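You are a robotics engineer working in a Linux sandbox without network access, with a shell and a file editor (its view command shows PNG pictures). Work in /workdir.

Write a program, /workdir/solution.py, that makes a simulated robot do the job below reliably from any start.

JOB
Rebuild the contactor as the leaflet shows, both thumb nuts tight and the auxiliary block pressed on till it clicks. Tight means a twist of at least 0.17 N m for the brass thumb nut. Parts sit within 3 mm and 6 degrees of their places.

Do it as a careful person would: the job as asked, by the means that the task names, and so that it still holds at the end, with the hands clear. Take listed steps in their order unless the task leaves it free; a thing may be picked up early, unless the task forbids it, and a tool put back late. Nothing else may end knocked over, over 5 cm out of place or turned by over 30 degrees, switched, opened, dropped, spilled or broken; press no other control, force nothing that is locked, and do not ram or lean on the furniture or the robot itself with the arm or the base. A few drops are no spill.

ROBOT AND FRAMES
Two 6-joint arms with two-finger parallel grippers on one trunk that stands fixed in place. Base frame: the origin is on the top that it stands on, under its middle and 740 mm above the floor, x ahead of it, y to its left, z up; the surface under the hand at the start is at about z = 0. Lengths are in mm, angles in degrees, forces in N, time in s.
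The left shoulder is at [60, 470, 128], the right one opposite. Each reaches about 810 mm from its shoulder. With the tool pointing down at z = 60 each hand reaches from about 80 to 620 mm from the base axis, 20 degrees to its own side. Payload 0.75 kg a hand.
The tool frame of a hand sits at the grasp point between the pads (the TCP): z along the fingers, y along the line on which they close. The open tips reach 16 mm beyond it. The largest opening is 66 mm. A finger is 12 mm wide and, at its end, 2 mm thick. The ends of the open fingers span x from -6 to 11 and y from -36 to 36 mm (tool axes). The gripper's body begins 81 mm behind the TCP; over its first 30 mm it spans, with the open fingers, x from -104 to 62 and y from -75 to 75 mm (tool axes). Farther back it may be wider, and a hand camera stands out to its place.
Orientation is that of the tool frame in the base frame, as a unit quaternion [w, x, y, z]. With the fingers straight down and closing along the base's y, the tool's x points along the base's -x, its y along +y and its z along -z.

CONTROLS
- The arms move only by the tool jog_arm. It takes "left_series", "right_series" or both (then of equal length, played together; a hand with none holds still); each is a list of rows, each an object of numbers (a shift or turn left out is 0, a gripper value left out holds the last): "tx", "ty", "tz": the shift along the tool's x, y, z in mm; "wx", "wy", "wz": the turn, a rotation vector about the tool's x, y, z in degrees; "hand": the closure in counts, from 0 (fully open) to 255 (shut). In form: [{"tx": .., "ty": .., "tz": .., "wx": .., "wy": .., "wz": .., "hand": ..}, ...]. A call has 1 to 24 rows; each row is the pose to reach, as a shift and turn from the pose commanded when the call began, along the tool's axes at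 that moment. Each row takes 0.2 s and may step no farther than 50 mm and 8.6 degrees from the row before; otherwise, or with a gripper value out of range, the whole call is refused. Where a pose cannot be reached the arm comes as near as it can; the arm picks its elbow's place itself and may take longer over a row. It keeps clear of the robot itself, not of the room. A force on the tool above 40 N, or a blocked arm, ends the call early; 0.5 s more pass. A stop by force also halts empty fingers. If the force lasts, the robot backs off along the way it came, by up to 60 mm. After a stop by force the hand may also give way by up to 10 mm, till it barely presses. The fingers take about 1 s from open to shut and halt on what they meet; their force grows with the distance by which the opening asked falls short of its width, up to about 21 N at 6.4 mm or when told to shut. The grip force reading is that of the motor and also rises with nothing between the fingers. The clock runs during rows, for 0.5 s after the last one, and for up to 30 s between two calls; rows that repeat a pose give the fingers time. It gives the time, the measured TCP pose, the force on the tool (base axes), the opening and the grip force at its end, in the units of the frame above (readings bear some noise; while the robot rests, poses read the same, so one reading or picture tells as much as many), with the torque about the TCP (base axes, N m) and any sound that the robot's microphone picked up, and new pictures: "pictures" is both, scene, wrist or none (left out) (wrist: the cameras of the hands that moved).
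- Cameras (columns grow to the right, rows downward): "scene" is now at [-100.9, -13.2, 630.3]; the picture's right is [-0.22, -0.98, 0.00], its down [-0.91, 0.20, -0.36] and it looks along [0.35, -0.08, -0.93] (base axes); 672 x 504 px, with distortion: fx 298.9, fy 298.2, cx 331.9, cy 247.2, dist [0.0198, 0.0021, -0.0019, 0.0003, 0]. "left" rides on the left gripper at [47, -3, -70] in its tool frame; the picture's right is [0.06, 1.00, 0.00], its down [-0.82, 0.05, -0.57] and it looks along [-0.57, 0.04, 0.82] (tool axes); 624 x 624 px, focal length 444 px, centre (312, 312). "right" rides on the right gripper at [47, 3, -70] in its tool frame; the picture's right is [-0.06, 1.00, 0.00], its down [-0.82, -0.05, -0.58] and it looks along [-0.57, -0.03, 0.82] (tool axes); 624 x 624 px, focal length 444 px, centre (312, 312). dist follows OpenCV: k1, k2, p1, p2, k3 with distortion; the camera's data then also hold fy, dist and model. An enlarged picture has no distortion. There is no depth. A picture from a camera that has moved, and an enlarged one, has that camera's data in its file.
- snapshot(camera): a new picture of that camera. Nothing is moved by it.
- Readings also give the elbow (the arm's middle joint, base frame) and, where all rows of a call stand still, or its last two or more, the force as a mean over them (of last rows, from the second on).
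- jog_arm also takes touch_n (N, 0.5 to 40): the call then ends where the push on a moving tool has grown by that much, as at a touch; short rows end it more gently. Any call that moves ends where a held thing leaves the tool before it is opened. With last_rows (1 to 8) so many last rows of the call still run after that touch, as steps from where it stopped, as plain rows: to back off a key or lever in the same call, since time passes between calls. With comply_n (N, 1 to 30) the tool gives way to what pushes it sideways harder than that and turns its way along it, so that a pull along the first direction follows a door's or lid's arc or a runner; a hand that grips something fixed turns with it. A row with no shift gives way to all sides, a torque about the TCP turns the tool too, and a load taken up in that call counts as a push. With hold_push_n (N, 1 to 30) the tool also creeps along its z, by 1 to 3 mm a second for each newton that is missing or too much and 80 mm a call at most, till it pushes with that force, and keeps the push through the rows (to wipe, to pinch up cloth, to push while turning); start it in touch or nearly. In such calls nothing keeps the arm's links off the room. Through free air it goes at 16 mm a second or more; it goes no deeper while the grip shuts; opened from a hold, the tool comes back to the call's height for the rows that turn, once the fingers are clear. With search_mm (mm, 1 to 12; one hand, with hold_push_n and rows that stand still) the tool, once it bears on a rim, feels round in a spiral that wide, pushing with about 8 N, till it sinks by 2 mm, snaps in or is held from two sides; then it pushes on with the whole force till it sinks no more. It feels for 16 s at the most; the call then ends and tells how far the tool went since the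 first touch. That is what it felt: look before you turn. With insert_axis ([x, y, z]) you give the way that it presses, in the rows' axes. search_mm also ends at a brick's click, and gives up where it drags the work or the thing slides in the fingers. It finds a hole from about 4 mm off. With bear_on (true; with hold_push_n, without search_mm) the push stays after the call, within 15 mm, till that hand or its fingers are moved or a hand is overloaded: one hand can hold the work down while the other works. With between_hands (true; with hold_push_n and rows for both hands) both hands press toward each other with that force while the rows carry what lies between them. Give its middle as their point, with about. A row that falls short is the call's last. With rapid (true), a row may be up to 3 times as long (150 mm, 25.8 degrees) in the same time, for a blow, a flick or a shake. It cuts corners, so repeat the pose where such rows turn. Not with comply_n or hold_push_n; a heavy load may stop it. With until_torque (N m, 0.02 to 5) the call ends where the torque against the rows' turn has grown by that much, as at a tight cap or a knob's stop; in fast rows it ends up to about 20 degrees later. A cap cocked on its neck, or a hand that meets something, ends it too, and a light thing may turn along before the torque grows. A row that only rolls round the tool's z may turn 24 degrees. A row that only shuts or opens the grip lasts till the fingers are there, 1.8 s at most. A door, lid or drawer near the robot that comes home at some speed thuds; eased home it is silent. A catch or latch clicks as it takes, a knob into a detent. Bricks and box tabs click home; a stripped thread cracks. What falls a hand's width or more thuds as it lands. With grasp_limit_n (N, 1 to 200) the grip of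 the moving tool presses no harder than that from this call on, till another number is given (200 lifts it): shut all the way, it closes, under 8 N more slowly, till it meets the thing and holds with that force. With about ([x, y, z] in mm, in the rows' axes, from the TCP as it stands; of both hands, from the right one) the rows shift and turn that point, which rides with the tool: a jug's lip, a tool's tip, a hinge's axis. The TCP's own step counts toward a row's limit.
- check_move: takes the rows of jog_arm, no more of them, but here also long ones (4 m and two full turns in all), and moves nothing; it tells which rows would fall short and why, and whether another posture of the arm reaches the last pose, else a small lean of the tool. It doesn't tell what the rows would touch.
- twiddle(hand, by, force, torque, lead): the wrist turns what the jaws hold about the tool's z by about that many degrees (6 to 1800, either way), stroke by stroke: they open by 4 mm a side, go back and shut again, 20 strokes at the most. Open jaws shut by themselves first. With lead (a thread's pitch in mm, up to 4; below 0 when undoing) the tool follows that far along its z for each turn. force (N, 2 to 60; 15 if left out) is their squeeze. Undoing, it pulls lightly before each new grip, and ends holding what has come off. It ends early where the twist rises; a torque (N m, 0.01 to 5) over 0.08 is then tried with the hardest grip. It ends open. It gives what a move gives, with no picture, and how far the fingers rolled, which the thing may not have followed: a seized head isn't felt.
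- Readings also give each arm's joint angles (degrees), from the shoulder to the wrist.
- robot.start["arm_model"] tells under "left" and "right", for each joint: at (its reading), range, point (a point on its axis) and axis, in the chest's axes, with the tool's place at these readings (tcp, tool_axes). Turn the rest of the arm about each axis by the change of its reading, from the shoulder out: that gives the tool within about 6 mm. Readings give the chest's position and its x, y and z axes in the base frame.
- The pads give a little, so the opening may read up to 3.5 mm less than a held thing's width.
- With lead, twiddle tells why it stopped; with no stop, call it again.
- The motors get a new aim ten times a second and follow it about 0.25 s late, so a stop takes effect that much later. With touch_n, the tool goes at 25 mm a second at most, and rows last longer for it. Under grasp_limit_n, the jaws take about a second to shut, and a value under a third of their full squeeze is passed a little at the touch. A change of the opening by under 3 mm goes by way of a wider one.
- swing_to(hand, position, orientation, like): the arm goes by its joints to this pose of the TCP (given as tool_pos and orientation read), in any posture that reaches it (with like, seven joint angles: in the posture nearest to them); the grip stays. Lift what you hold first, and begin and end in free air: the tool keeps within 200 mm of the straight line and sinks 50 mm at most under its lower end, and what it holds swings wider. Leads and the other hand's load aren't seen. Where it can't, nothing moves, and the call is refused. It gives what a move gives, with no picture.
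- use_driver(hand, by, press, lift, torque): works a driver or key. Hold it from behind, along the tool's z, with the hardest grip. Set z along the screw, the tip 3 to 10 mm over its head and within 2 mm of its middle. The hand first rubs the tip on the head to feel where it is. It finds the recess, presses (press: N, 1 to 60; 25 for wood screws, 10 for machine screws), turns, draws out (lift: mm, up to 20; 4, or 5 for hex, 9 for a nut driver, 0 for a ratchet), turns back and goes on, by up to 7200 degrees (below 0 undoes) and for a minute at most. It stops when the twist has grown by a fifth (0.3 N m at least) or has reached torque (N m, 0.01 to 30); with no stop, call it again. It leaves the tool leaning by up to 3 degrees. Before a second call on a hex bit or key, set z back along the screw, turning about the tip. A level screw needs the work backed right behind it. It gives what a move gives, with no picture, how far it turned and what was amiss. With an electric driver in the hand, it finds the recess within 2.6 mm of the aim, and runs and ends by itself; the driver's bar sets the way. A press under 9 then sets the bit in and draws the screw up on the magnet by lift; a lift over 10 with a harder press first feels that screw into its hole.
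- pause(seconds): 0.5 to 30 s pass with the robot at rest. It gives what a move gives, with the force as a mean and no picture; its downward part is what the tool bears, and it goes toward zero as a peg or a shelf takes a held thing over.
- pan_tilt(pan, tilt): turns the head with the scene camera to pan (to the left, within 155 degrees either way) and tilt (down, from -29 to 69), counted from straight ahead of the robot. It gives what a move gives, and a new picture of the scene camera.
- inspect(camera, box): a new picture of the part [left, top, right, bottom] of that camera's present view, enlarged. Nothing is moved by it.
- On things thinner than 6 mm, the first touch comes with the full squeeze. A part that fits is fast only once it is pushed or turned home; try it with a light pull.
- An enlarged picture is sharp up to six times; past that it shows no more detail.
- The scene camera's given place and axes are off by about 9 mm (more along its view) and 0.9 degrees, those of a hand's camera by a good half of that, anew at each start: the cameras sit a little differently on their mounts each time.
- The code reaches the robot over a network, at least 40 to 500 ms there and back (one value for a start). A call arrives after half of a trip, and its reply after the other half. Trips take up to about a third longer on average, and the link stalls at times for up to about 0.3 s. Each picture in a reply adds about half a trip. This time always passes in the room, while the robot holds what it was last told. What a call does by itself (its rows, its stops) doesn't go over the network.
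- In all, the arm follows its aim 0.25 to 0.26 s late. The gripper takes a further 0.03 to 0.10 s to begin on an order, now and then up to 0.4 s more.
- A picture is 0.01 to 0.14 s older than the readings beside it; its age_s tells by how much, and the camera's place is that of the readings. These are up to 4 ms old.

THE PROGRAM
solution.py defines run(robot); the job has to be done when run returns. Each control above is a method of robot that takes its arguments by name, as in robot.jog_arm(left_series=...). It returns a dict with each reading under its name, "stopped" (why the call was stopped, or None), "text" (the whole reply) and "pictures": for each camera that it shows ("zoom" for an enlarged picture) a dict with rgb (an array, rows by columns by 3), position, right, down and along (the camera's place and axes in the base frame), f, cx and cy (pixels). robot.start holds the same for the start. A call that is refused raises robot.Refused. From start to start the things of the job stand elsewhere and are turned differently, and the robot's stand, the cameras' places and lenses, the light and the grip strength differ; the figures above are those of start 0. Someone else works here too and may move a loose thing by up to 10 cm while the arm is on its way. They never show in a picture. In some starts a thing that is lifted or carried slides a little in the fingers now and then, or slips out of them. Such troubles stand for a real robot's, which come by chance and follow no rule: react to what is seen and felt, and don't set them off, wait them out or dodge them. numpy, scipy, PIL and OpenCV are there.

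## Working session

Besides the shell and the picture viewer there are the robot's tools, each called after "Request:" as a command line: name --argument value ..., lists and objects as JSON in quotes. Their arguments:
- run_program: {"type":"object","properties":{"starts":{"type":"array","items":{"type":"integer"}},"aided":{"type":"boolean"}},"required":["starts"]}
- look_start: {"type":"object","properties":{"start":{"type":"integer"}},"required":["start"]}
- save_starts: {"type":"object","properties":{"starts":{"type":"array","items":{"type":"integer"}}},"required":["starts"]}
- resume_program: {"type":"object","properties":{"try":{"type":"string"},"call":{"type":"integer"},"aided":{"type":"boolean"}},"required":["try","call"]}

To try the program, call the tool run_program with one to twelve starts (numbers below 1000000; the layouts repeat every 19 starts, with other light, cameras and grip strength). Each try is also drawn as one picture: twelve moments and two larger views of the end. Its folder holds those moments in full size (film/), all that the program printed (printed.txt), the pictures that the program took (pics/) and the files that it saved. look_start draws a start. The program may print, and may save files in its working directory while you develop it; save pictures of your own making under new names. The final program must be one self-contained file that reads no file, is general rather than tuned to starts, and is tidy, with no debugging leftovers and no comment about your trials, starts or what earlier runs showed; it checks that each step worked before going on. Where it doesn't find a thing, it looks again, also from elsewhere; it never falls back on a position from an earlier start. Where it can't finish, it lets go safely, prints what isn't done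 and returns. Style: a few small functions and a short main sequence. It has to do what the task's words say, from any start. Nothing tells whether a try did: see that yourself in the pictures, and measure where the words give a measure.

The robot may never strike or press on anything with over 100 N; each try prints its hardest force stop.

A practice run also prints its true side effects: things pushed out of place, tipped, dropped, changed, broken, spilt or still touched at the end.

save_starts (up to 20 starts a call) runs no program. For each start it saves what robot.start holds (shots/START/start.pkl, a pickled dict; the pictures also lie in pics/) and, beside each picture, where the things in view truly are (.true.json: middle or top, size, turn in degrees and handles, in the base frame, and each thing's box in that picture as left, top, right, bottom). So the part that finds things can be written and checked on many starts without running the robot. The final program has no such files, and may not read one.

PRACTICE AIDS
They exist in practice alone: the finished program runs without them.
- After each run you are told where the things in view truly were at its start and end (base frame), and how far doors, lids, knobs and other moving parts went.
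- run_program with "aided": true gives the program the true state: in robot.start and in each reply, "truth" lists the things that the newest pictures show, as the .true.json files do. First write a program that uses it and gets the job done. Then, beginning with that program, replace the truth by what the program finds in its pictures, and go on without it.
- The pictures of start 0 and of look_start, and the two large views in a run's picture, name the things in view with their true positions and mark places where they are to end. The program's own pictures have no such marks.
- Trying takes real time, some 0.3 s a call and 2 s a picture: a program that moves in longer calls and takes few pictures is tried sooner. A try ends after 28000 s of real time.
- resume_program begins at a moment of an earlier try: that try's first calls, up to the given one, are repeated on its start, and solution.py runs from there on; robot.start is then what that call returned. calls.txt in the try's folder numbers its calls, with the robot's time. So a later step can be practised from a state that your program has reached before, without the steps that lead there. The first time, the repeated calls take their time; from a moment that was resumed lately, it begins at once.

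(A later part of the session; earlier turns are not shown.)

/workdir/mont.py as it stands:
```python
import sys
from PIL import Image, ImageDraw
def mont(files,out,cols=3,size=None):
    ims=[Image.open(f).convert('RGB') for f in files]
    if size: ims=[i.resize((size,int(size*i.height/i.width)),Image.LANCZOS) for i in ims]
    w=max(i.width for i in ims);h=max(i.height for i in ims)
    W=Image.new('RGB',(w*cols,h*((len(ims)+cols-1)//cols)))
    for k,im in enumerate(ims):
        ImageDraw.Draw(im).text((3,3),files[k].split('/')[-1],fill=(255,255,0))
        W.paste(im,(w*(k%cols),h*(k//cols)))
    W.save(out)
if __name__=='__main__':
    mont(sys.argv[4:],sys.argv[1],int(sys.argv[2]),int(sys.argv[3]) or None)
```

```bash
cd /workdir; cat dev/p3_vision.py dev/models0.py dev/tools.py
```

```text
# ---------------------------------------------------------------- fitting shapes to pictures


class View:
    """A picture. Its bodies are pairs of a shape and its pose in the camera's frame."""

    def __init__(self, picture):
        self.rgb = np.asarray(picture["rgb"])
        self.f = float(picture["f"])
        self.centre = np.array([picture["cx"], picture["cy"]]) - 0.5
        self.size = np.array(self.rgb.shape[1::-1])
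        self.lab = cv2.GaussianBlur(lab(self.rgb), (0, 0), 0.7)
        self.slope_maps = {}
        self.told = np.eye(4)
        u, _, vt = np.linalg.svd(np.c_[picture["right"], picture["down"], picture["along"]])
        self.told[:3, :3], self.told[:3, 3] = u @ vt, picture["position"]

    def pixels(self, points):
        return self.centre + self.f * points[..., :2] / np.maximum(points[..., 2:], 1)

    def rays(self, pixels):
        return np.c_[(pixels - self.centre) / self.f, np.ones(len(pixels))]

    def inside(self, pixels, margin=3):
        return ((pixels > margin) & (pixels < self.size - 1 - margin)).all(-1)

    def cast(self, pixels, bodies):
        """Depth, paint and face normal of what the bodies show at these pixels."""
        rays = self.rays(pixels)
        depth, paint, normal = np.full(len(rays), 1e6), np.zeros(len(rays), int), np.zeros((len(rays), 3))
        for shape, T in bodies:
            corners = carry(T, shape.corners)
            spots, firsts = self.pixels(corners), [span[0] for span in shape.spans]
            lows, highs = np.minimum.reduceat(spots, firsts), np.maximum.reduceat(spots, firsts)
            near = np.flatnonzero(((pixels >= lows.min(0)) & (pixels <= highs.max(0))).all(1))
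            if not len(near) or corners[:, 2].max() < 1:
                continue
            normals = shape.planes[:, :3] @ T[:3, :3].T
            offsets = shape.planes[:, 3] + normals @ T[:3, 3]
            x, y = pixels[near].T
            for (_, a, b), low, high in zip(shape.spans, lows, highs):
                k = near[(x >= low[0]) & (x <= high[0]) & (y >= low[1]) & (y <= high[1])]
                if len(k):
                    slope = rays[k] @ normals[a:b].T + 1e-12
                    t = offsets[a:b] / slope
                    entry = np.where(slope < 0, t, -1e9)
                    t_in, face = entry.max(1), a + entry.argmax(1)
                    hit = (t_in <= np.where(slope > 0, t, 1e9).min(1)) & (t_in > 1) & (t_in < depth[k] + 1e-3)
                    k, face = k[hit], face[hit]
                    depth[k], paint[k], normal[k] = t_in[hit], shape.paints[face], normals[face]
        return depth, paint, normal

    def colours(self, pixels):
        flat = pixels.reshape(len(pixels), -1, 2).astype(np.float32)
        out = cv2.remap(self.lab, flat, None, cv2.INTER_LINEAR, borderMode=cv2.BORDER_REPLICATE)
        return out.reshape(pixels.shape[:-1] + (3,))

    def slopes(self, shrink, pad):
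        """Colour slopes (3 along x, 3 along y) of the shrunk picture, levelled to a length under 1."""
        if shrink not in self.slope_maps:
            small = cv2.GaussianBlur(self.lab, (0, 0), 0.6 * shrink)[::shrink, ::shrink]
            g = np.dstack([cv2.Sobel(small, cv2.CV_32F, 1 - k, k, scale=0.25) for k in (0, 1)])
            self.slope_maps[shrink] = g / np.sqrt((g * g).sum(-1, keepdims=True) + 60)
        return np.pad(self.slope_maps[shrink], ((pad, pad), (pad, pad), (0, 0)))


class Outline:
    """Points on the edges of some bodies that should show in a view, and the colour step at each.

    The bodies are given in a frame of their own, which lies at T in the camera's frame."""

    def __init__(self, view, bodies, T, others=(), step=5.0):
        found = [self.edge_points(view, shape, at, T, step) for shape, at in bodies]
        self.points, self.tangents = (np.vstack([part[k] for part in found]) for k in (0, 1))
        self.source = np.vstack([np.c_[np.full(len(part[2]), k), part[2]] for k, part in enumerate(found)])
        spots, across, points = self.project(view, T)
        probes = np.vstack([spots, spots - 1.5 * across, spots + 1.5 * across])
        depth, paint, normal = view.cast(probes, [(s, T @ at) for s, at in bodies] + list(others))
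        depth, paint, normal = depth.reshape(3, -1), paint.reshape(3, -1), normal.reshape(3, -1, 3)
        z = points[:, 2]
        change = PAINT_LAB[paint[2]] - PAINT_LAB[paint[1]]
        crease = (normal[1] * normal[2]).sum(1) < 0.7
        keep = (depth[0] > z - 0.4) & (depth[1:].min(0) > z * 0.97) & ((paint[1] != paint[2]) | crease)
        keep &= ~np.isin(paint[1:], DARK).all(0)
        signed = (paint[1:].min(0) > 0) & (norm(change) > 22)
        self.change = (unit(change) * signed[:, None])[keep]
        self.weight = np.where(paint[1] == paint[2], 0.5, 1.0)[keep]
        self.points, self.tangents, self.source = self.points[keep], self.tangents[keep], self.source[keep]

    @staticmethod
    def edge_points(view, shape, at, T, step):
        eye = inv(T @ at)[:3, 3]
        facing = (shape.planes[:, :3] @ eye > shape.planes[:, 3])[shape.edges[:, 2:]].sum(1)
        edges = shape.edges[(facing == 1) | ((facing == 2) & shape.sharp)]
        a, b = (carry(at, shape.corners[edges[:, k]]) for k in (0, 1))
        ends = carry(T, a), carry(T, b)
        length = np.minimum(norm(view.pixels(ends[0]) - view.pixels(ends[1])), 1500) + 1e-6
        length[(ends[0][:, 2] < 5) | (ends[1][:, 2] < 5)] = 1e-6
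        total = np.cumsum(length)
        along = np.arange(step / 2, total[-1], step)
        k = np.searchsorted(total, along)
        t = 1 - (total[k] - along) / length[k]
        points = a[k] + t[:, None] * (b - a)[k]
        keep = view.inside(view.pixels(carry(T, points)))
        return points[keep], unit(b - a)[k][keep], np.c_[edges[k, :2], t][keep]

    def project(self, view, T):
        points = carry(T, self.points)
        spots = view.pixels(points)
        along = unit(view.pixels(carry(T, self.points + 0.1 * self.tangents)) - spots)
        return spots, along[:, ::-1] * (1, -1), points

    def strength(self, steps):
        """How well colour steps (points, samples, 3) agree with the steps expected."""
        size = norm(steps)
        ahead = np.maximum((steps * self.change[:, None]).sum(-1), 0)
        return np.where(self.change.any(1)[:, None], np.maximum(ahead, 0.25 * size), size)

    def match(self, view, T, reach):
        """The place of the best edge across each point, within reach pixels, and its weight."""
        spots, across, _ = self.project(view, T)
        offsets = np.arange(-reach - 1.5, reach + 1.6, 0.5)
        line = spots[:, None] + offsets[:, None] * across[:, None]
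        side = (across[:, ::-1] * (1, -1))[:, None]
        profile = sum(view.colours(line + k * side) for k in (-1.5, 0, 1.5)) / 3
        score = self.strength(profile[:, 4:] - profile[:, :-4])
        left, mid, right, offsets = score[:, :-2], score[:, 1:-1], score[:, 2:], offsets[3:-3]
        merit = np.where((mid >= left) & (mid > right), np.sqrt(mid), 0) * np.exp(-0.7 * (offsets / reach) ** 2)
        rows, best = np.arange(len(spots)), merit.argmax(1)
        l, m, r = left[rows, best], mid[rows, best], right[rows, best]
        offset = offsets[best] + np.clip(0.25 * (r - l) / np.maximum(2 * m - l - r, 1e-6), -0.25, 0.25)
        weight = np.clip((m - 2) / 8, 0, 1) * (merit[rows, best] > 0) * view.inside(spots) * self.weight
        return spots + offset[:, None] * across, across, weight

    def slide(self, view, T, reach, shrink, count=2):
        """The best few shifts of the whole outline in the picture, as (score, shift)."""
        spots, across, _ = self.project(view, T)
        k = np.flatnonzero(view.inside(spots))
        k = k[::len(k) // 300 + 1]
        if len(k) < 8:
            return []
        pad = int(reach / shrink) + 1
        cells = np.lib.stride_tricks.sliding_window_view(view.slopes(shrink, pad + 1), (2 * pad + 1,) * 2, (0, 1))
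        x, y = np.round(spots[k] / shrink).astype(int).T + 1
        cells, across = cells[y, x].reshape(len(k), 2, 3, -1), across[k].astype(np.float32)
        steps = cells[:, 0] * across[:, :1, None] + cells[:, 1] * across[:, 1:, None]
        power = (steps * steps).sum(1)
        ahead = np.maximum(np.einsum("nc,ncs->ns", self.change[k].astype(np.float32), steps), 0)
        agree = np.where(self.change[k].any(1)[:, None], 1.3 * ahead * np.sqrt(power), power - 0.25)
        score = (self.weight[k] @ agree / self.weight[k].sum()).reshape(2 * pad + 1, -1)
        y, x = np.nonzero(score >= cv2.dilate(score, np.ones((5, 5))))
        return [(score[y[i], x[i]], (np.array([x[i], y[i]]) - pad) * shrink) for i in np.argsort(-score[y, x])[:count]]

    def quality(self, view, T):
        """The share of the outline that lies on an edge in the picture."""
        if len(self.points) < 8:
            return 0.0
        found, _, weight = self.match(view, T, 2.5)
        miss = norm(found - self.project(view, T)[0])
        return float((weight * np.exp(-(miss / 1.2) ** 2)).sum() / self.weight.sum())


def spread(sigma):
    return np.diag(np.square(sigma)).astype(float) if np.ndim(sigma) == 1 else sigma


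def image_motion(view, T, points, across):
    """How far the points move across the picture for each mm and degree that their frame moves."""
    seen = carry(T, points)
    pull = np.c_[across, -(across * seen[:, :2]).sum(1) / seen[:, 2]] * view.f / seen[:, 2:] @ T[:3, :3]
    return np.c_[pull, np.radians(np.cross(points, pull))]


def refine(view, outline, T, prior, sigma, reaches):
    """Pulls an outline onto the picture's edges. sigma tells, along the outline's own axes, how far
    it may be from the prior pose. Gives the pose and its covariance."""
    hessian = stiffness = np.linalg.inv(spread(sigma))
    for reach in reaches if len(outline.points) >= 8 else ():
        found, across, weight = outline.match(view, T, reach)
        for _ in range(3):
            miss = ((found - view.pixels(carry(T, outline.points))) * across).sum(1)
            jac = image_motion(view, T, outline.points, across)
            w = 0.5 * weight / (1 + (miss / (0.3 * reach)) ** 2) ** 2 / (0.25 * reach) ** 2
            hessian = jac.T @ (jac * w[:, None]) + stiffness
            move = np.linalg.solve(hessian, jac.T @ (w * miss) - stiffness @ six(inv(prior) @ T))
            T = T @ pose(move[:3], move[3:])
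    return T, np.linalg.inv(hessian)


def locate(view, bodies, prior, sigma, others=(), starts=None, keep=3):
    """Finds the bodies near a prior pose in the camera's frame: (pose, covariance, quality)."""
    sigma, trials, outline = spread(sigma), [], None
    for T in [prior] if starts is None else starts:
        outline = Outline(view, bodies, T, others)
        if len(outline.points) < 8:
            continue
        middle = np.tile(outline.points.mean(0), (2, 1))
        jac = image_motion(view, T, middle, np.eye(2))
        blur = jac @ sigma @ jac.T + np.eye(2)
        reach = min(2.5 * np.sqrt(blur.diagonal().max()) + 3, 90)
        shrink = int(np.clip(round(reach / 14), 1, 4))
        for score, shift in outline.slide(view, T, reach, shrink):
            goal, moved = view.pixels(carry(T, middle[0])) + shift, T
            for _ in range(2):
                move = sigma @ jac.T @ np.linalg.solve(blur, goal - view.pixels(carry(moved, middle[0])))
                moved = moved @ pose(move[:3], move[3:])
            trials.append((score, moved, T, shrink))
    best = (prior, sigma, 0.0)
    for _, T, start, shrink in sorted(trials, key=lambda trial: -trial[0])[:keep]:
        T, _ = refine(view, Outline(view, bodies, T, others), T, start, sigma, (2 + 2.5 * shrink, 2 + 1.5 * shrink, 3.5))
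        outline = Outline(view, bodies, T, others, 3.5)
        T, cov = refine(view, outline, T, start, sigma, (3.5, 2.5, 2))
        quality = outline.quality(view, T)
        if quality > best[2]:
            best = (T, cov, quality)
    return best

P0=dict(
 base=dict(pt=4,sx=70,sy=50,sd=7,ex=136,ey=50,ez=7,esx=62,esy=19,esd=6.5,esz=9,fx=112,fy=60,fz=10,ti=38,to=56,tw=52,tz=66,si=5,sw=12,sz=50,ux=45.5,ud=5,uz=113,px=68,py=20,pz=14),
 core=dict(L=66,W=18,H=36,yh=10,lw=10,cw=14,cz=36,sw=3),
 coil=dict(a=45,b=48,H=22,ft=2,wa=15,wb=19,ta=41,tb=44,sx=15,sy=18,sd=5,sz=23,cr=2),
 arma=dict(ia=66,ib=18,iz=8,ca=68,cb=22,cz=17,la=82,lb=11,l0=5,l1=17,px=20,pa=10,pb=12,pz=32,qa=4.5,qb=8,qz=42),
 deck=dict(a=112,b=56,H=9,wa=54,wb=14,hx=45.5,hd=6,cx=20,cy=13,ca=8,cz=10,dd=5.5,dz=11,sx=20,sy=24,sd=5,sz=11.5),
 hood=dict(a=112,b=42,H=24,hx=45.5,hd=6,fa=28,fb=19,wa=22,wb=14,fz=29,vx=20,vp=4,va=1.6,v0=7,v1=18),
 bridge=dict(a=11,b=34,H=8.5,wa=5.5,wb=9,dy=12,dd=7,dz=9),
 nut=dict(d=24,H=15,hd=5.5,z0=1),
 aux=dict(a=32,b=42,z0=7,z1=24,ka=32,kb=15,kz=32,ba=7,sx=8,sy=14,sd=6,sz=25.5),
 board=dict(a=200,b=230,H=10),
)
class NS:
    def __init__(s,d): s.__dict__.update(d)
def build(name,p):
    p=NS(p)
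    if name=='base':
        S=[box((p.pa,p.pb),(p.p0,p.pt),'plate',corner=2),box((p.ex,p.ey),(p.pt,p.ez),'black',corner=2),box((p.fx,p.fy),(p.pt,p.fz),'black',corner=1)]
        S+=[disc(p.sd,(p.pt,p.pt+.5),'steel',a) for a in pairs(p.sx,p.sy)]
        S+=[disc(p.esd,(p.ez,p.esz),'silver',a) for a in pairs(p.esx,p.esy)]
        for s in (-1,1):
            S+=[box((p.to-p.ti,p.tw),(p.fz,p.sz),'black',(s*(p.to+p.ti)/2,0)),box((p.to-p.ti-p.si,p.tw),(p.sz,p.tz),'black',(s*(p.to+p.ti+p.si)/2,0))]
            S+=[box((p.si,(p.tw-p.sw)/2),(p.sz,p.tz),'black',(s*(p.ti+p.si/2),t*(p.tw+p.sw)/4)) for t in (-1,1)]
            S+=[disc(p.ud,(p.tz,p.uz),'steel',(s*p.ux,0))]
        return S+frame((p.px+4,p.py+4),(p.px,p.py),(p.fz,p.pz),'black')
    if name=='core':
        S=[box((p.L,p.W),(0,p.yh),'iron'),box((p.cw,p.W),(p.yh,p.cz),'iron')]
        for a in pairs((p.L-p.lw)/2): S+=[box((p.lw,p.W),(p.yh,p.H),'iron',a),box((p.sw,p.W+.02),(p.H-.5,p.H+.02),'copper',a)]
        return S
    if name=='coil':
        return frame((p.a,p.b),(p.wa,p.wb),(0,1.2),'beige',2.5)+frame((p.ta,p.tb),(p.wa+2,p.wb+2),(1.2,p.H-1.2),'tape',5)+frame((p.wa+2,p.wb+2),(p.wa,p.wb),(1.2,p.H-1.2),'beige')+frame((p.a,p.b),(p.wa,p.wb),(p.H-1.2,p.H),'beige',2.5)+[disc(p.sd,(p.H,p.sz),'brass',(s*p.sx,s*p.sy)) for s in (-1,1)]
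    if name=='arma':
        S=[box((p.ia,p.ib),(0,p.iz),'iron'),box((p.ca,p.cb),(p.iz,p.cz),'red',corner=.8)]+[box(((p.la-p.ca)/2,p.lb),(p.l0,p.l1),'red',a) for a in pairs((p.la+p.ca)/4)]
        for x in (-p.px,0,p.px): S+=[box((p.pa,p.pb),(p.cz,p.pz),'red',(x,0)),box((p.qa,p.qb),(p.pz,p.qz),'red',(x,0))]
        return S
    if name=='deck':
        S=frame((p.a,p.b),(p.wa,p.wb),(0,p.H),'brown',2)+[disc(p.hd,(p.H-1,p.H+.02),'hole',a) for a in pairs(p.hx)]
        for x in (-1,0,1):
            for y in (-1,1): S+=[box((p.ca,p.ca),(p.H,p.cz),'copper',(x*p.cx,y*p.cy)),disc(p.dd,(p.cz,p.dz),'silver',(x*p.cx,y*p.cy)),disc(p.sd,(p.H,p.sz),'silver',(x*p.sx,y*p.sy))]
        return S
    if name=='hood':
        S=[box((p.a,p.b),(0,p.H),'grey',corner=1.5)]+frame((p.fa,p.fb),(p.wa,p.wb),(p.H,p.fz),'grey')+[disc(p.hd,(p.H-1,p.H+.02),'hole',a) for a in pairs(p.hx)]
        return S+[box((p.va,p.b+.04),(p.v0,p.v1),'hole',(i*p.vx+k*p.vp,0)) for i in (-1,0,1) for k in (-1,0,1)]
    if name=='bridge':
        return frame((p.a,p.b),(p.wa,p.wb),(0,p.H),'copper',1.2)+[disc(p.dd,(p.H,p.H+.1),'silver',a) for a in pairs(0,p.dy)]
    if name=='nut':
        return [disc(p.d,(p.z0,p.H),'brass',sides=32),disc(p.cd,(0,p.z0),'steel',sides=24),disc(p.hd,(p.H-1,p.H+.02),'hole')]
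    if name=='aux':
        return [box((p.a,p.b),(p.z0,p.z1),'white',corner=1),box((p.ka,p.kb),(p.z1,p.kz),'black',corner=1),box((p.ba,p.ba),(p.kz-1,p.kz+.1),'blue'),box((21,13),(0,p.z0),'white',traced=False)]+[disc(p.sd,(p.z1,p.sz),'steel',a) for a in pairs(p.sx,p.sy)]
    if name=='board':
        return [box((p.a,p.b),(0,p.H),'wood',corner=1.5)]
def fingers(width,p=None):
    p=NS(p or F0); S=[]
    for s in (-1,1):
        def ring(x0,x1,t,z):
            y0,y1=sorted((s*width/2,s*(width/2+t)))
            return [(x1,y1,z),(x0,y1,z),(x0,y0,z),(x1,y0,z)]
        S.append(loft(ring(p.b0,p.b1,p.bt,-50),ring(p.t0,p.t1,p.tt,p.z),'finger'))
    return S
F0=dict(b0=-12.9,b1=24.7,bt=19.7,t0=-1.9,t1=8.3,tt=1.2,z=16)
import sys,pickle,json,time
for f in ('p0_head','p1_solid','p3_vision'): exec(open(f'/workdir/dev/{f}.py').read())
np.set_printoptions(suppress=True,linewidth=200,precision=2)
def draw(view,items,scale=1.0,crop=None,gamma=0.8):
    im=(255*(view.rgb/255.)**gamma).astype(np.uint8)
    o=np.zeros(2)
    if crop is not None:
        im=im[crop[1]:crop[3],crop[0]:crop[2]]; o=np.array(crop[:2])
    im=cv2.resize(im,None,fx=scale,fy=scale,interpolation=cv2.INTER_CUBIC)
    for ol,T,col in items:
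        if len(ol.points)==0: continue
        s,a,_=ol.project(view,T)
        for p in (s-o+.5)*scale-.5: cv2.circle(im,(int(p[0]*16),int(p[1]*16)),12,col,-1,cv2.LINE_AA,4)
    return im
def sheet(ims,out,cols=3,labels=None):
    h=max(i.shape[0] for i in ims);w=max(i.shape[1] for i in ims)
    W=np.zeros((h*((len(ims)+cols-1)//cols),w*cols,3),np.uint8)
    for k,i in enumerate(ims):
        i=i.copy()
        if labels: cv2.putText(i,str(labels[k]),(4,16),0,.5,(255,255,0),1)
        W[h*(k//cols):h*(k//cols)+i.shape[0],w*(k%cols):w*(k%cols)+i.shape[1]]=i
    cv2.imwrite(out,W[...,::-1])
def loadpic(path):
    p=json.load(open(path+'.json')); p['rgb']=cv2.imread(path+'.png')[...,::-1].copy(); return p
def mount(h):
    s=1 if h=='left' else -1
    T=np.eye(4); U,_,V=np.linalg.svd(np.array([[.0603*s,.9982,0],[-.8168,.0495*s,-.5748],[-.5738,.0346*s,.8183]]).T); T[:3,:3]=U@V; T[:3,3]=[47,-3*s,-70]; return T
def adj(T):
    A=np.zeros((6,6));R=T[:3,:3];p=T[:3,3]
    A[:3,:3]=A[3:,3:]=R; A[:3,3:]=np.radians(np.array([[0,-p[2],p[1]],[p[2],0,-p[0]],[-p[1],p[0],0]])@R); return A
```

```bash
cd /workdir; cat dev/ex.py; cat solution.py
```

```text
import numpy as np, pickle, time
from scipy.spatial.transform import Rotation as Rot
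LOG=[]
def qmat(q): return Rot.from_quat([q[1],q[2],q[3],q[0]]).as_matrix()
def down(yaw):
    c,s=np.cos(np.radians(yaw)),np.sin(np.radians(yaw))
    return np.array([[c,s,0],[s,-c,0],[0,0,-1.]])
class Rig:
    def __init__(s,robot):
        s.r=robot; s.last=robot.start; LOG.append(('start',{},robot.start))
    def call(s,name,**kw):
        r=getattr(s.r,name)(**kw)
        LOG.append((name,kw,r))
        if 'left_tool_pos' in r or 'right_tool_pos' in r: s.last={**s.last,**r}
        return r
    def pose(s,h): return np.array(s.last[h+'_tool_pos'],float),qmat(s.last[h+'_orientation'])
    def rel(s,h,dp,dr=(0,0,0),speed=25,rs=6,hand=None,hold=0,**kw):
        p,R=s.pose(h)
        t=R.T@np.array(dp,float); w=R.T@np.array(dr,float)
        n=int(max(1,np.ceil(np.linalg.norm(t)/speed),np.ceil(np.linalg.norm(w)/rs)))
        assert n+hold<=24
        rows=[]
        for k in list(range(1,n+1))+[n]*hold:
            row=dict(zip(['tx','ty','tz','wx','wy','wz'],[float(x) for x in np.r_[t,w]*k/n]))
            if hand is not None: row['hand']=hand
            rows.append(row)
        return s.call('jog_arm',**{h+'_series':rows},**kw)
    def goto(s,h,P,Rg,it=1,**kw):
        for i in range(it):
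            p,R=s.pose(h)
            r=s.rel(h,np.array(P)-p,Rot.from_matrix(Rg@R.T).as_rotvec(degrees=True),**kw)
            p,R=s.pose(h)
            print(h,'goto',np.round(P,1),'err',np.round(p-P,1),np.round(Rot.from_matrix(R@Rg.T).as_rotvec(degrees=True),1),r[h+'_contact_force'],r['stopped'])
        return r
    def save(s): pickle.dump(LOG,open('log.pkl','wb'))
def truth(r,name): return [t for t in r['truth'] if name in t['name']]
JI=[0,1,3,4,5,6]
class Kin:
    def __init__(s,start,h):
        m=start['arm_model'][h]
        s.at=np.radians(np.array(m['at'])[JI]); s.pt=np.array(m['point'])[JI]+[0,0,128.]; s.ax=np.array(m['axis'])[JI]
        s.ax/=np.linalg.norm(s.ax,axis=1)[:,None]
        s.T0=np.eye(4); U,_,V=np.linalg.svd(np.array(m['tool_axes']).T); s.T0[:3,:3]=U@V; s.T0[:3,3]=np.array(m['tcp'])+[0,0,128.]
    def fk(s,q,jac=False):
        T=np.eye(4); A=[];P=[]
        for a,p,d in zip(s.ax,s.pt,q-s.at):
            A.append(T[:3,:3]@a);P.append(T[:3,:3]@p+T[:3,3])
            M=np.eye(4);M[:3,:3]=Rot.from_rotvec(a*d).as_matrix();M[:3,3]=p-M[:3,:3]@p
            T=T@M
        T=T@s.T0
        if jac:
            A=np.array(A);P=np.array(P)
            return T,np.vstack([np.cross(A,T[:3,3]-P).T,A.T])
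        return T
    def ik(s,T,q):
        q=q.copy()
        for i in range(20):
            F,J=s.fk(q,True)
            e=np.r_[T[:3,3]-F[:3,3],Rot.from_matrix(T[:3,:3]@F[:3,:3].T).as_rotvec()]
            d=np.linalg.solve(J,e); q+=d*min(1,0.3/np.abs(d).max())
            if np.abs(d).max()<1e-8: break
        return q
def Tof(r,h):
    T=np.eye(4);T[:3,:3]=qmat(r[h+'_orientation']);T[:3,3]=r[h+'_tool_pos'];return T
def qof(r,h): return np.radians(np.array(r[h+'_joint angles'])[JI])
def rowT(row):
    T=np.eye(4);T[:3,3]=[row.get(k,0) for k in ('tx','ty','tz')];T[:3,:3]=Rot.from_rotvec([row.get(k,0) for k in ('wx','wy','wz')],degrees=True).as_matrix();return T
def Trow(D):
    return dict(zip(['tx','ty','tz','wx','wy','wz'],[float(x) for x in np.r_[D[:3,3],Rot.from_matrix(D[:3,:3]).as_rotvec(degrees=True)]]))
def look(g,h,target,az,el,dist,off=12):
    a,e=np.radians(az),np.radians(el)
    cam=np.array(target)+dist*np.array([np.cos(e)*np.cos(a),np.cos(e)*np.sin(a),np.sin(e)])
    tilt=(90-el)+off-35
    R=down(az)@Rot.from_euler('y',-tilt,degrees=True).as_matrix()
    P=cam-R@np.array([47,0,-70.])
    for i in range(2):
        p,R0=g.pose(h)
        dr=Rot.from_matrix(R@R0.T).as_rotvec(degrees=True)
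        if np.linalg.norm(dr)>130: g.rel(h,(P-p)/2,dr/2); p,R0=g.pose(h); dr=Rot.from_matrix(R@R0.T).as_rotvec(degrees=True)
        r=g.rel(h,P-p,dr,rs=7,hold=2)
        if np.linalg.norm(g.pose(h)[0]-P)<8: break
    print(h,target,az,el,P.round(),(g.pose(h)[0]-P).round(),r['stopped'])
    g.call('pause',seconds=.5)
    return g.call('snapshot',camera=h)
import sys; sys.path.insert(0,'/workdir/dev')
from ex import *
np.set_printoptions(suppress=True,linewidth=200,precision=2)
def run(robot):
    g=Rig(robot)
    def c(n,i=0): return np.array(truth(robot.start,n)[i]['centre'])
    def proj(P):
        p=robot.start['pictures']['scene']; d=P-p['position']; z=d@p['along']
        return np.array([p['cx']+p['f']*(d@p['right'])/z,p['cy']+p['f']*(d@p['down'])/z])
    try:
        for box in ([255,0,375,90],[365,20,485,110],[255,70,375,160]):
            g.call('inspect',camera='scene',box=box)
        h='left'
        g.goto(h,[200,300,250],down(90))
        B=c('base'); B[2]=50
        for az,el,d in ((105,85,230),(105,60,230),(150,50,230),(195,55,220),(195,75,200),(60,55,230),(20,65,220),(90,35,250)):
            look(g,h,B,az,el,d)
        g.goto(h,[150,230,200],down(90))
        for n,views in (('core',((90,70),(45,45),(0,35),(0,75))),('coil',((90,80),(45,40),(130,40))),('arma',((90,70),(135,45),(180,30),(180,75))),('bridge',((0,75),(60,45)))):
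            for az,el in views: look(g,h,c(n,1 if n=='bridge' else 0),az,el,165)
        g.goto(h,[200,330,220],down(90))
        h='right'
        g.goto(h,[200,-250,220],down(-90))
        for n,views in (('deck',((-90,75),(-45,45),(0,35))),('hood',((-90,75),(-135,45),(-180,35))),('nut',((-180,75),(-180,35))),('aux',((-180,35),(-135,50),(-90,30),(-90,75)))):
            for az,el in views: look(g,h,c(n),az,el,165)
    finally:
        g.save()
```

View /workdir/start0/pics/000_scene.png

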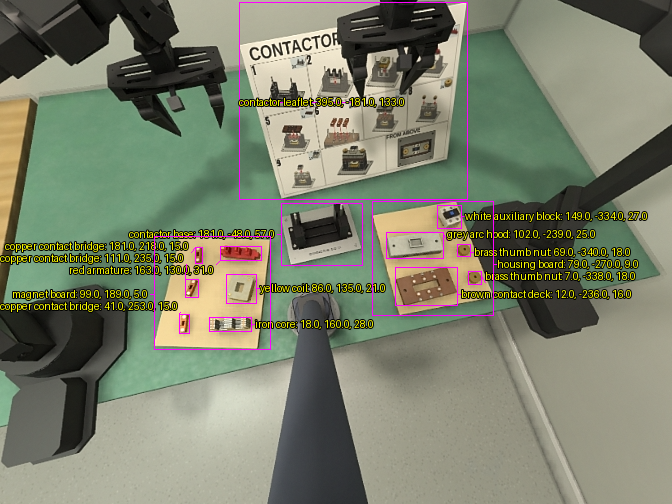

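```bash
cd /workdir; ls pics runs/005_start3/pics | head -80; cat shots/0/pics/*scene.true.json | head -c 3000; python3 -c "
import pickle;d=pickle.load(open('dev/ba2.pkl','rb'));print(type(d));
P=d[0] if isinstance(d,(tuple,list)) else d
for k,v in P.items(): print(k,{a:round(float(b),2) for a,b in v.items()} if isinstance(v,dict) else type(v))"
```

```text
pics:

runs/005_start3/pics:
000_left.json
000_left.png
000_right.json
000_right.png
000_scene.json
000_scene.png
001_zoom.json
001_zoom.png
002_zoom.json
002_zoom.png
003_zoom.json
003_zoom.png
008_left.json
008_left.png
012_left.json
012_left.png
016_left.json
016_left.png
019_left.json
019_left.png
023_left.json
023_left.png
028_left.json
028_left.png
032_left.json
032_left.png
035_left.json
035_left.png
041_left.json
041_left.png
044_left.json
044_left.png
048_left.json
048_left.png
052_left.json
052_left.png
056_left.json
056_left.png
059_left.json
059_left.png
063_left.json
063_left.png
067_left.json
067_left.png
070_left.json
070_left.png
074_left.json
074_left.png
078_left.json
078_left.png
083_left.json
083_left.png
088_left.json
088_left.png
094_right.json
094_right.png
098_right.json
098_right.png
101_right.json
101_right.png
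105_right.json
105_right.png
108_right.json
108_right.png
112_right.json
112_right.png
115_right.json
115_right.png
119_right.json
119_right.png
122_right.json
122_right.png
127_right.json
127_right.png
131_right.json
131_right.png
135_right.json
{"time_s": 0.0, "things": [{"name": "contactor base", "centre": [181.0, -48.0, 57.0], "size": [160.0, 120.0, 113.0], "yaw": -88.0, "tilt": 0, "foot_top_z": [0.0, 113.0], "box": [281, 203, 362, 265]}, {"name": "iron core", "centre": [18.0, 160.0, 28.0], "size": [66.0, 18.0, 36.0], "yaw": -98.0, "tilt": 0, "foot_top_z": [10.0, 46.0], "box": [209, 317, 251, 331]}, {"name": "yellow coil", "centre": [86.0, 135.0, 21.0], "size": [45.0, 48.0, 22.0], "yaw": -112.0, "tilt": 0, "foot_top_z": [10.0, 32.0], "box": [226, 274, 256, 303]}, {"name": "red armature", "centre": [163.0, 130.0, 31.0], "size": [82.0, 22.0, 42.0], "yaw": -108.0, "tilt": 0, "foot_top_z": [10.0, 52.0], "box": [220, 246, 261, 260]}, {"name": "brown contact deck", "centre": [12.0, -236.0, 16.0], "size": [112.0, 56.0, 12.0], "yaw": -89.0, "tilt": 0, "foot_top_z": [10.0, 22.0], "box": [395, 267, 457, 305]}, {"name": "grey arc hood", "centre": [102.0, -239.0, 25.0], "size": [112.0, 43.0, 29.0], "yaw": -96.0, "tilt": 0, "foot_top_z": [10.0, 39.0], "box": [386, 232, 443, 258]}, {"name": "copper contact bridge", "centre": [41.0, 253.0, 15.0], "size": [11.0, 34.0, 9.0], "yaw": -99.0, "tilt": 0, "foot_top_z": [10.0, 19.0], "box": [179, 314, 189, 333]}, {"name": "copper contact bridge", "centre": [111.0, 235.0, 15.0], "size": [11.0, 34.0, 9.0], "yaw": -116.0, "tilt": 0, "foot_top_z": [10.0, 19.0], "box": [185, 279, 198, 297]}, {"name": "copper contact bridge", "centre": [181.0, 218.0, 15.0], "size": [11.0, 34.0, 9.0], "yaw": -95.0, "tilt": 0, "foot_top_z": [10.0, 19.0], "box": [195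, 247, 202, 263]}, {"name": "brass thumb nut", "centre": [7.0, -338.0, 18.0], "size": [24.0, 24.0, 15.0], "yaw": -92.0, "tilt": 0, "foot_top_z": [10.0, 25.0], "box": [468, 271, 481, 284]}, {"name": "brass thumb nut", "centre": [69.0, -340.0, 18.0], "size": [24.0, 24.0, 15.0], "yaw": -92.0, "tilt": 0, "foot_top_z": [10.0, 25.0], "box": [457, 244, 470, 256]}, {"name": "white auxiliary block", "centre": [149.0, -334.0, 27.0], "size": [32.0, 42.0, 32.0], "yaw": -84.0, "tilt": 0, "foot_top_z": [11.0, 43.0], "box": [437, 205, 461, 228]}, {"name": "contactor leaflet", "centre": [395.0, -181.0, 133.0], "size": [420.0, 193.0, 265.0], "yaw": -87.0, "tilt": 0, "foot_top_z": [0.0, 265.0], "box": [239, 2, 467, 199]}, {"name": "magnet board", "centre": [99.0, 189.0, 5.0], "size": [200.0, 230.0, 10.0], "yaw": -104.0, "tilt": 0, "foot_top_z": [0.0, 10.0], "box": [154, 236, 270, 349]}, {"name": "housing board", "centre": [79.0, -270.0, 9.0], "size": [200.0, 230.0, 18.0], "yaw": -92.0, "tilt": 0, "foot_top_z": [0.0, 18.0], "box": [372, 201, 493, 315]}]}<class 'dict'>
things <class 'list'>
views <class 'list'>Traceback (most recent call last):
  File "<string>", line 4, in <module>
    for k,v in P.items(): print(k,{a:round(float(b),2) for a,b in v.items()} if isinstance(v,dict) else type(v))
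                                           ~~~~~^^^
TypeError: float() argument must be a string or a real number, not 'dict'
```

```bash
cd /workdir; cat dev/ba.py; python3 -c "
import pickle;d=pickle.load(open('dev/ba2.pkl','rb'));print(type(d), d.keys() if isinstance(d,dict) else len(d))
for k,v in d.items():
  if k in('things','views'): print(k,len(v),v[0]); continue
  print(k,v if not isinstance(v,dict) else {n:{a:round(float(b),2) for a,b in p.items()} for n,p in v.items()})"
```

```text
exec(open('/workdir/dev/tools.py').read()); exec(open('/workdir/dev/models0.py').read())
import glob,copy
def kind(n):
    for k in ('board','base','core','coil','arma','deck','hood','bridge','nut','aux'):
        if k in n: return k
def init():
    st=pickle.load(open('/workdir/runs/005_start3/log.pkl','rb'))[0][2]
    things=[[kind(t['name']),pose((t['centre'][0],t['centre'][1],t['foot_top_z'][0]),(0,0,t['yaw']))] for t in st['truth'] if kind(t['name'])]
    if sum(k=='board' for k,_ in things)<2: print('boards?')
    P=copy.deepcopy(P0); SH={k:Shape(build(k,P[k])) for k in P}; FS=Shape(fingers(66))
    files=sorted(glob.glob('/workdir/runs/005_start3/pics/*t.json')+glob.glob('/workdir/runs/003_start3/pics/*t.json')+glob.glob('/workdir/runs/002_start3/pics/0[01][06789]_zoom.json'))
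    views=[]; FT={}
    for f in files:
        v=View(loadpic(f[:-5])); h=f[:-5].split('_')[-1]
        if '000_' in f:
            FT[h]=locate(v,[(FS,np.eye(4))],inv(mount(h)),[4,4,4,.5,.5,.5],starts=[pose((0,0,z))@inv(mount(h)) for z in (-8,-4,0,4,8)])[0]; print(h,six(mount(h)@FT[h])); continue
        oth=[(FS,FT[h])] if h in FT else []
        A=adj(v.told); sig=A@spread([6,6,6,2,2,2] if h!='zoom' else [7,7,7,.7,.7,.7])@A.T
        T,_,q=locate(v,[(SH[k],T) for k,T in things],inv(v.told),sig,oth,starts=[pose((0,0,z),(0,0,a))@inv(v.told) for z in (-8,0,8) for a in (-3,0,3)])
        print(f[14:],round(q,2),six(inv(v.told)@inv(T)))
        views.append(dict(f=f[:-5],T=T,oth=FT.get(h)))
    return dict(things=things,views=views,P=P)
FIX={'core':['L'],'deck':['a'],'hood':['a'],'board':['H']}
def step(S,reach,free=None):
    P=S['P']; SH={k:Shape(build(k,P[k])) for k in P}; FS=Shape(fingers(66))
    keys=[(k,p) for k in P for p in P[k] if p not in FIX.get(k,[]) and (free is None or k in free)]
    D={}
    for k,p in keys:
        Q=dict(P[k]);Q[p]+=.01; D[k,p]=(Shape(build(k,Q)).corners-SH[k].corners)/.01
    nk,nt,nv=len(keys),len(S['things']),len(S['views']); n=nk+3*nt+6*nv
    H=np.zeros((n,n)); g=np.zeros(n); cost=[]
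    for vi,V in enumerate(S['views']):
        if V['f'] not in VC: VC[V['f']]=View(loadpic(V['f']))
        v=VC[V['f']]; T=V['T']; oth=[(FS,V['oth'])] if V['oth'] is not None else []
        ol=Outline(v,[(SH[k],at) for k,at in S['things']],T,oth,3)
        fo,ac,w=ol.match(v,T,reach); miss=((fo-ol.project(v,T)[0])*ac).sum(1)
        w=w/(1+(miss/(.35*reach))**2)**2*.3/(.25*reach)**2
        Jc=image_motion(v,T,ol.points,ac); J=np.zeros((len(w),nk+3*nt+6)); J[:,-6:]=Jc
        for ti,(k,at) in enumerate(S['things']):
            m=ol.source[:,0]==ti
            if not m.any(): continue
            s=ol.source[m]; pull=Jc[m,:3]@at[:3,:3]; loc=carry(inv(at),ol.points[m])
            J[m,nk+3*ti:nk+3*ti+3]=np.c_[pull[:,:2],np.radians(np.cross(loc,pull)[:,2])]
            for j,(kk,p) in enumerate(keys):
                if kk==k: J[m,j]=((D[kk,p][s[:,1].astype(int)]*(1-s[:,3:])+D[kk,p][s[:,2].astype(int)]*s[:,3:])*pull).sum(1)
        idx=np.r_[np.arange(nk+3*nt),nk+3*nt+6*vi+np.arange(6)]
        H[np.ix_(idx,idx)]+=J.T@(J*w[:,None]); g[idx]+=J.T@(w*miss); cost.append(ol.quality(v,T))
    H+=np.eye(n)*.3
    b=[i for i,(k,_) in enumerate(S['things']) if k=='base'][0]
    for i in range(3): H[nk+3*b+i,nk+3*b+i]+=1e6
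    C=np.linalg.inv(H); x=C@g
    S['sd']={}
    for j,(k,p) in enumerate(keys): P[k][p]+=x[j]; S['sd'][k,p]=np.sqrt(C[j,j])
    for ti,t in enumerate(S['things']): d=x[nk+3*ti:][:3]; t[1]=t[1]@pose((d[0],d[1],0),(0,0,d[2]))
    for vi,V in enumerate(S['views']): d=x[nk+3*nt+6*vi:][:6]; V['T']=V['T']@pose(d[:3],d[3:])
    print(reach,'quality',np.mean(cost).round(3),np.min(cost).round(2),flush=True)
VC={}
def report(S):
    for k in S['P']: print(k,' '.join('%s=%.2f%s'%(p,x,'?' if S['sd'].get((k,p),0)>.25 else '') for p,x in S['P'][k].items()))
def show(S,names,out,cols=3,scale=1,focus=None):
    SH={k:Shape(build(k,S['P'][k])) for k in S['P']}; FS=Shape(fingers(66)); ims=[]
    for i,nm in enumerate(names):
        V=[V for V in S['views'] if nm in V['f']][0]; v=View(loadpic(V['f'])); oth=[(FS,V['oth'])] if V['oth'] is not None else []
        ol=Outline(v,[(SH[k],at) for k,at in S['things']],V['T'],oth,4); crop=None; sc=scale
        if focus:
            c=[v.pixels(carry(V['T']@at,SH[k].corners)) for k,at in S['things'] if k==focus[i]]
            c=min(c,key=lambda c:norm(c.mean(0)-[312,200])); r=int(min((c.max(0)-c.min(0)).max()/2+10,250)); m=np.clip((c.max(0)+c.min(0))/2,r,v.size-r).astype(int)
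            crop=[m[0]-r,m[1]-r,m[0]+r,m[1]+r]; sc=scale*624/(2*r)
        ims.append(draw(v,[(ol,V['T'],(0,255,255))],sc,crop,.6))
    sheet(ims,out,cols,names)
if __name__=='__main__':
    S=init()
    for r in (10,10,8,8,6,6,4,4,3,3): step(S,r)
    report(S); pickle.dump(S,open('/workdir/dev/ba.pkl','wb'))
    show(S,['008_left','016_left','019_left','032_left','035_left','006_zoom'],'/tmp/a.png',focus=['base']*6)
<class 'dict'> dict_keys(['things', 'views', 'P', 'sd'])
things 14 ['base', array([[  0.25881825,   0.96592604,   0.        , 157.99998726],
       [ -0.96592604,   0.25881825,   0.        ,  60.00001302],
       [  0.        ,   0.        ,   1.        ,   0.        ],
       [  0.        ,   0.        ,   0.        ,   1.        ]])]
views 50 {'f': '/workdir/runs/002_start3/pics/006_zoom', 'T': array([[ 2.04525483e-01, -9.78598894e-01, -2.26612362e-02,
         5.20607894e+01],
       [-9.08316712e-01, -1.81105508e-01, -3.77043162e-01,
         1.54576562e+02],
       [ 3.64869947e-01,  9.76985143e-02, -9.25918421e-01,
         6.36305917e+02],
       [ 0.00000000e+00,  0.00000000e+00,  0.00000000e+00,
         1.00000000e+00]]), 'oth': None}
P {'base': {'pt': 7.26, 'sx': 68.96, 'sy': 48.96, 'sd': 6.59, 'ex': 135.74, 'ey': 55.57, 'ez': 7.44, 'esx': 62.01, 'esy': 20.02, 'esd': 5.85, 'esz': 11.54, 'fx': 110.23, 'fy': 59.61, 'fz': 13.13, 'ti': 37.11, 'to': 55.83, 'tw': 55.38, 'tz': 69.84, 'si': 4.33, 'sw': 11.42, 'sz': 50.86, 'ux': 46.0, 'ud': 4.94, 'uz': 113.02, 'px': 67.58, 'py': 20.14, 'pz': 19.47, 'pa': 158.65, 'pb': 118.89, 'p0': -0.06}, 'core': {'L': 65.82, 'W': 17.89, 'H': 36.01, 'yh': 12.02, 'lw': 8.89, 'cw': 13.93, 'cz': 36.01, 'sw': 2.38}, 'coil': {'a': 45.07, 'b': 48.05, 'H': 21.71, 'ft': 0.41, 'wa': 15.26, 'wb': 19.21, 'ta': 42.71, 'tb': 46.0, 'sx':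 15.01, 'sy': 18.0, 'sd': 4.77, 'sz': 22.88, 'cr': 2.0}, 'arma': {'ia': 65.98, 'ib': 17.74, 'iz': 9.52, 'ca': 67.87, 'cb': 21.98, 'cz': 15.75, 'la': 81.88, 'lb': 9.91, 'l0': 0.94, 'l1': 15.27, 'px': 22.0, 'pa': 8.93, 'pb': 12.92, 'pz': 32.25, 'qa': 3.94, 'qb': 7.92, 'qz': 41.29}, 'deck': {'a': 111.01, 'b': 55.6, 'H': 9.84, 'wa': 55.19, 'wb': 15.23, 'hx': 46.0, 'hd': 5.86, 'cx': 22.0, 'cy': 13.56, 'ca': 7.85, 'cz': 11.82, 'dd': 5.62, 'dz': 11.95, 'sx': 22.02, 'sy': 24.93, 'sd': 4.68, 'sz': 12.21}, 'hood': {'a': 112.08, 'b': 42.97, 'H': 21.23, 'hx': 46.0, 'hd': 5.98, 'fa': 28.61, 'fb': 20.42, 'wa': 24.51, 'wb': 15.08, 'fz': 27.66, 'vx': 22.0, 'vp': 4.0, 'va': 1.52, 'v0': 4.45, 'v1': 21.17}, 'bridge': {'a': 10.75, 'b': 33.86, 'H': 8.67, 'wa': 5.07, 'wb': 9.15, 'dy': 12.54, 'dd': 6.28, 'dz': 8.87}, 'nut': {'d': 23.37, 'H': 14.49, 'hd': 5.41, 'z0': 4.46, 'cd': 22.36}, 'aux': {'a': 31.54, 'b': 41.36, 'z0': 6.58, 'z1': 24.75, 'ka': 31.51, 'kb': 15.75, 'kz': 31.27, 'ba': 6.95, 'sx': 7.92, 'sy': 14.38, 'sd': 5.21, 'sz': 26.35}, 'board': {'a': 198.66, 'b': 228.87, 'H': 10.0}}Traceback (most recent call last):
  File "<string>", line 5, in <module>
    print(k,v if not isinstance(v,dict) else {n:{a:round(float(b),2) for a,b in p.items()} for n,p in v.items()})
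                                                                                ^^^^^^^
AttributeError: 'numpy.float64' object has no attribute 'items'. Did you mean: 'item'?
```

```bash
cd /workdir; python3 mont.py /tmp/a.png 2 672 runs/005_start3/pics/001_zoom.png runs/005_start3/pics/002_zoom.png runs/005_start3/pics/003_zoom.png runs/005_start3/pics/016_left.png; python3 mont.py /tmp/b.png 3 520 runs/005_start3/pics/{008,012,035,041,059,074}_left.png
```

```text
(no output)
```

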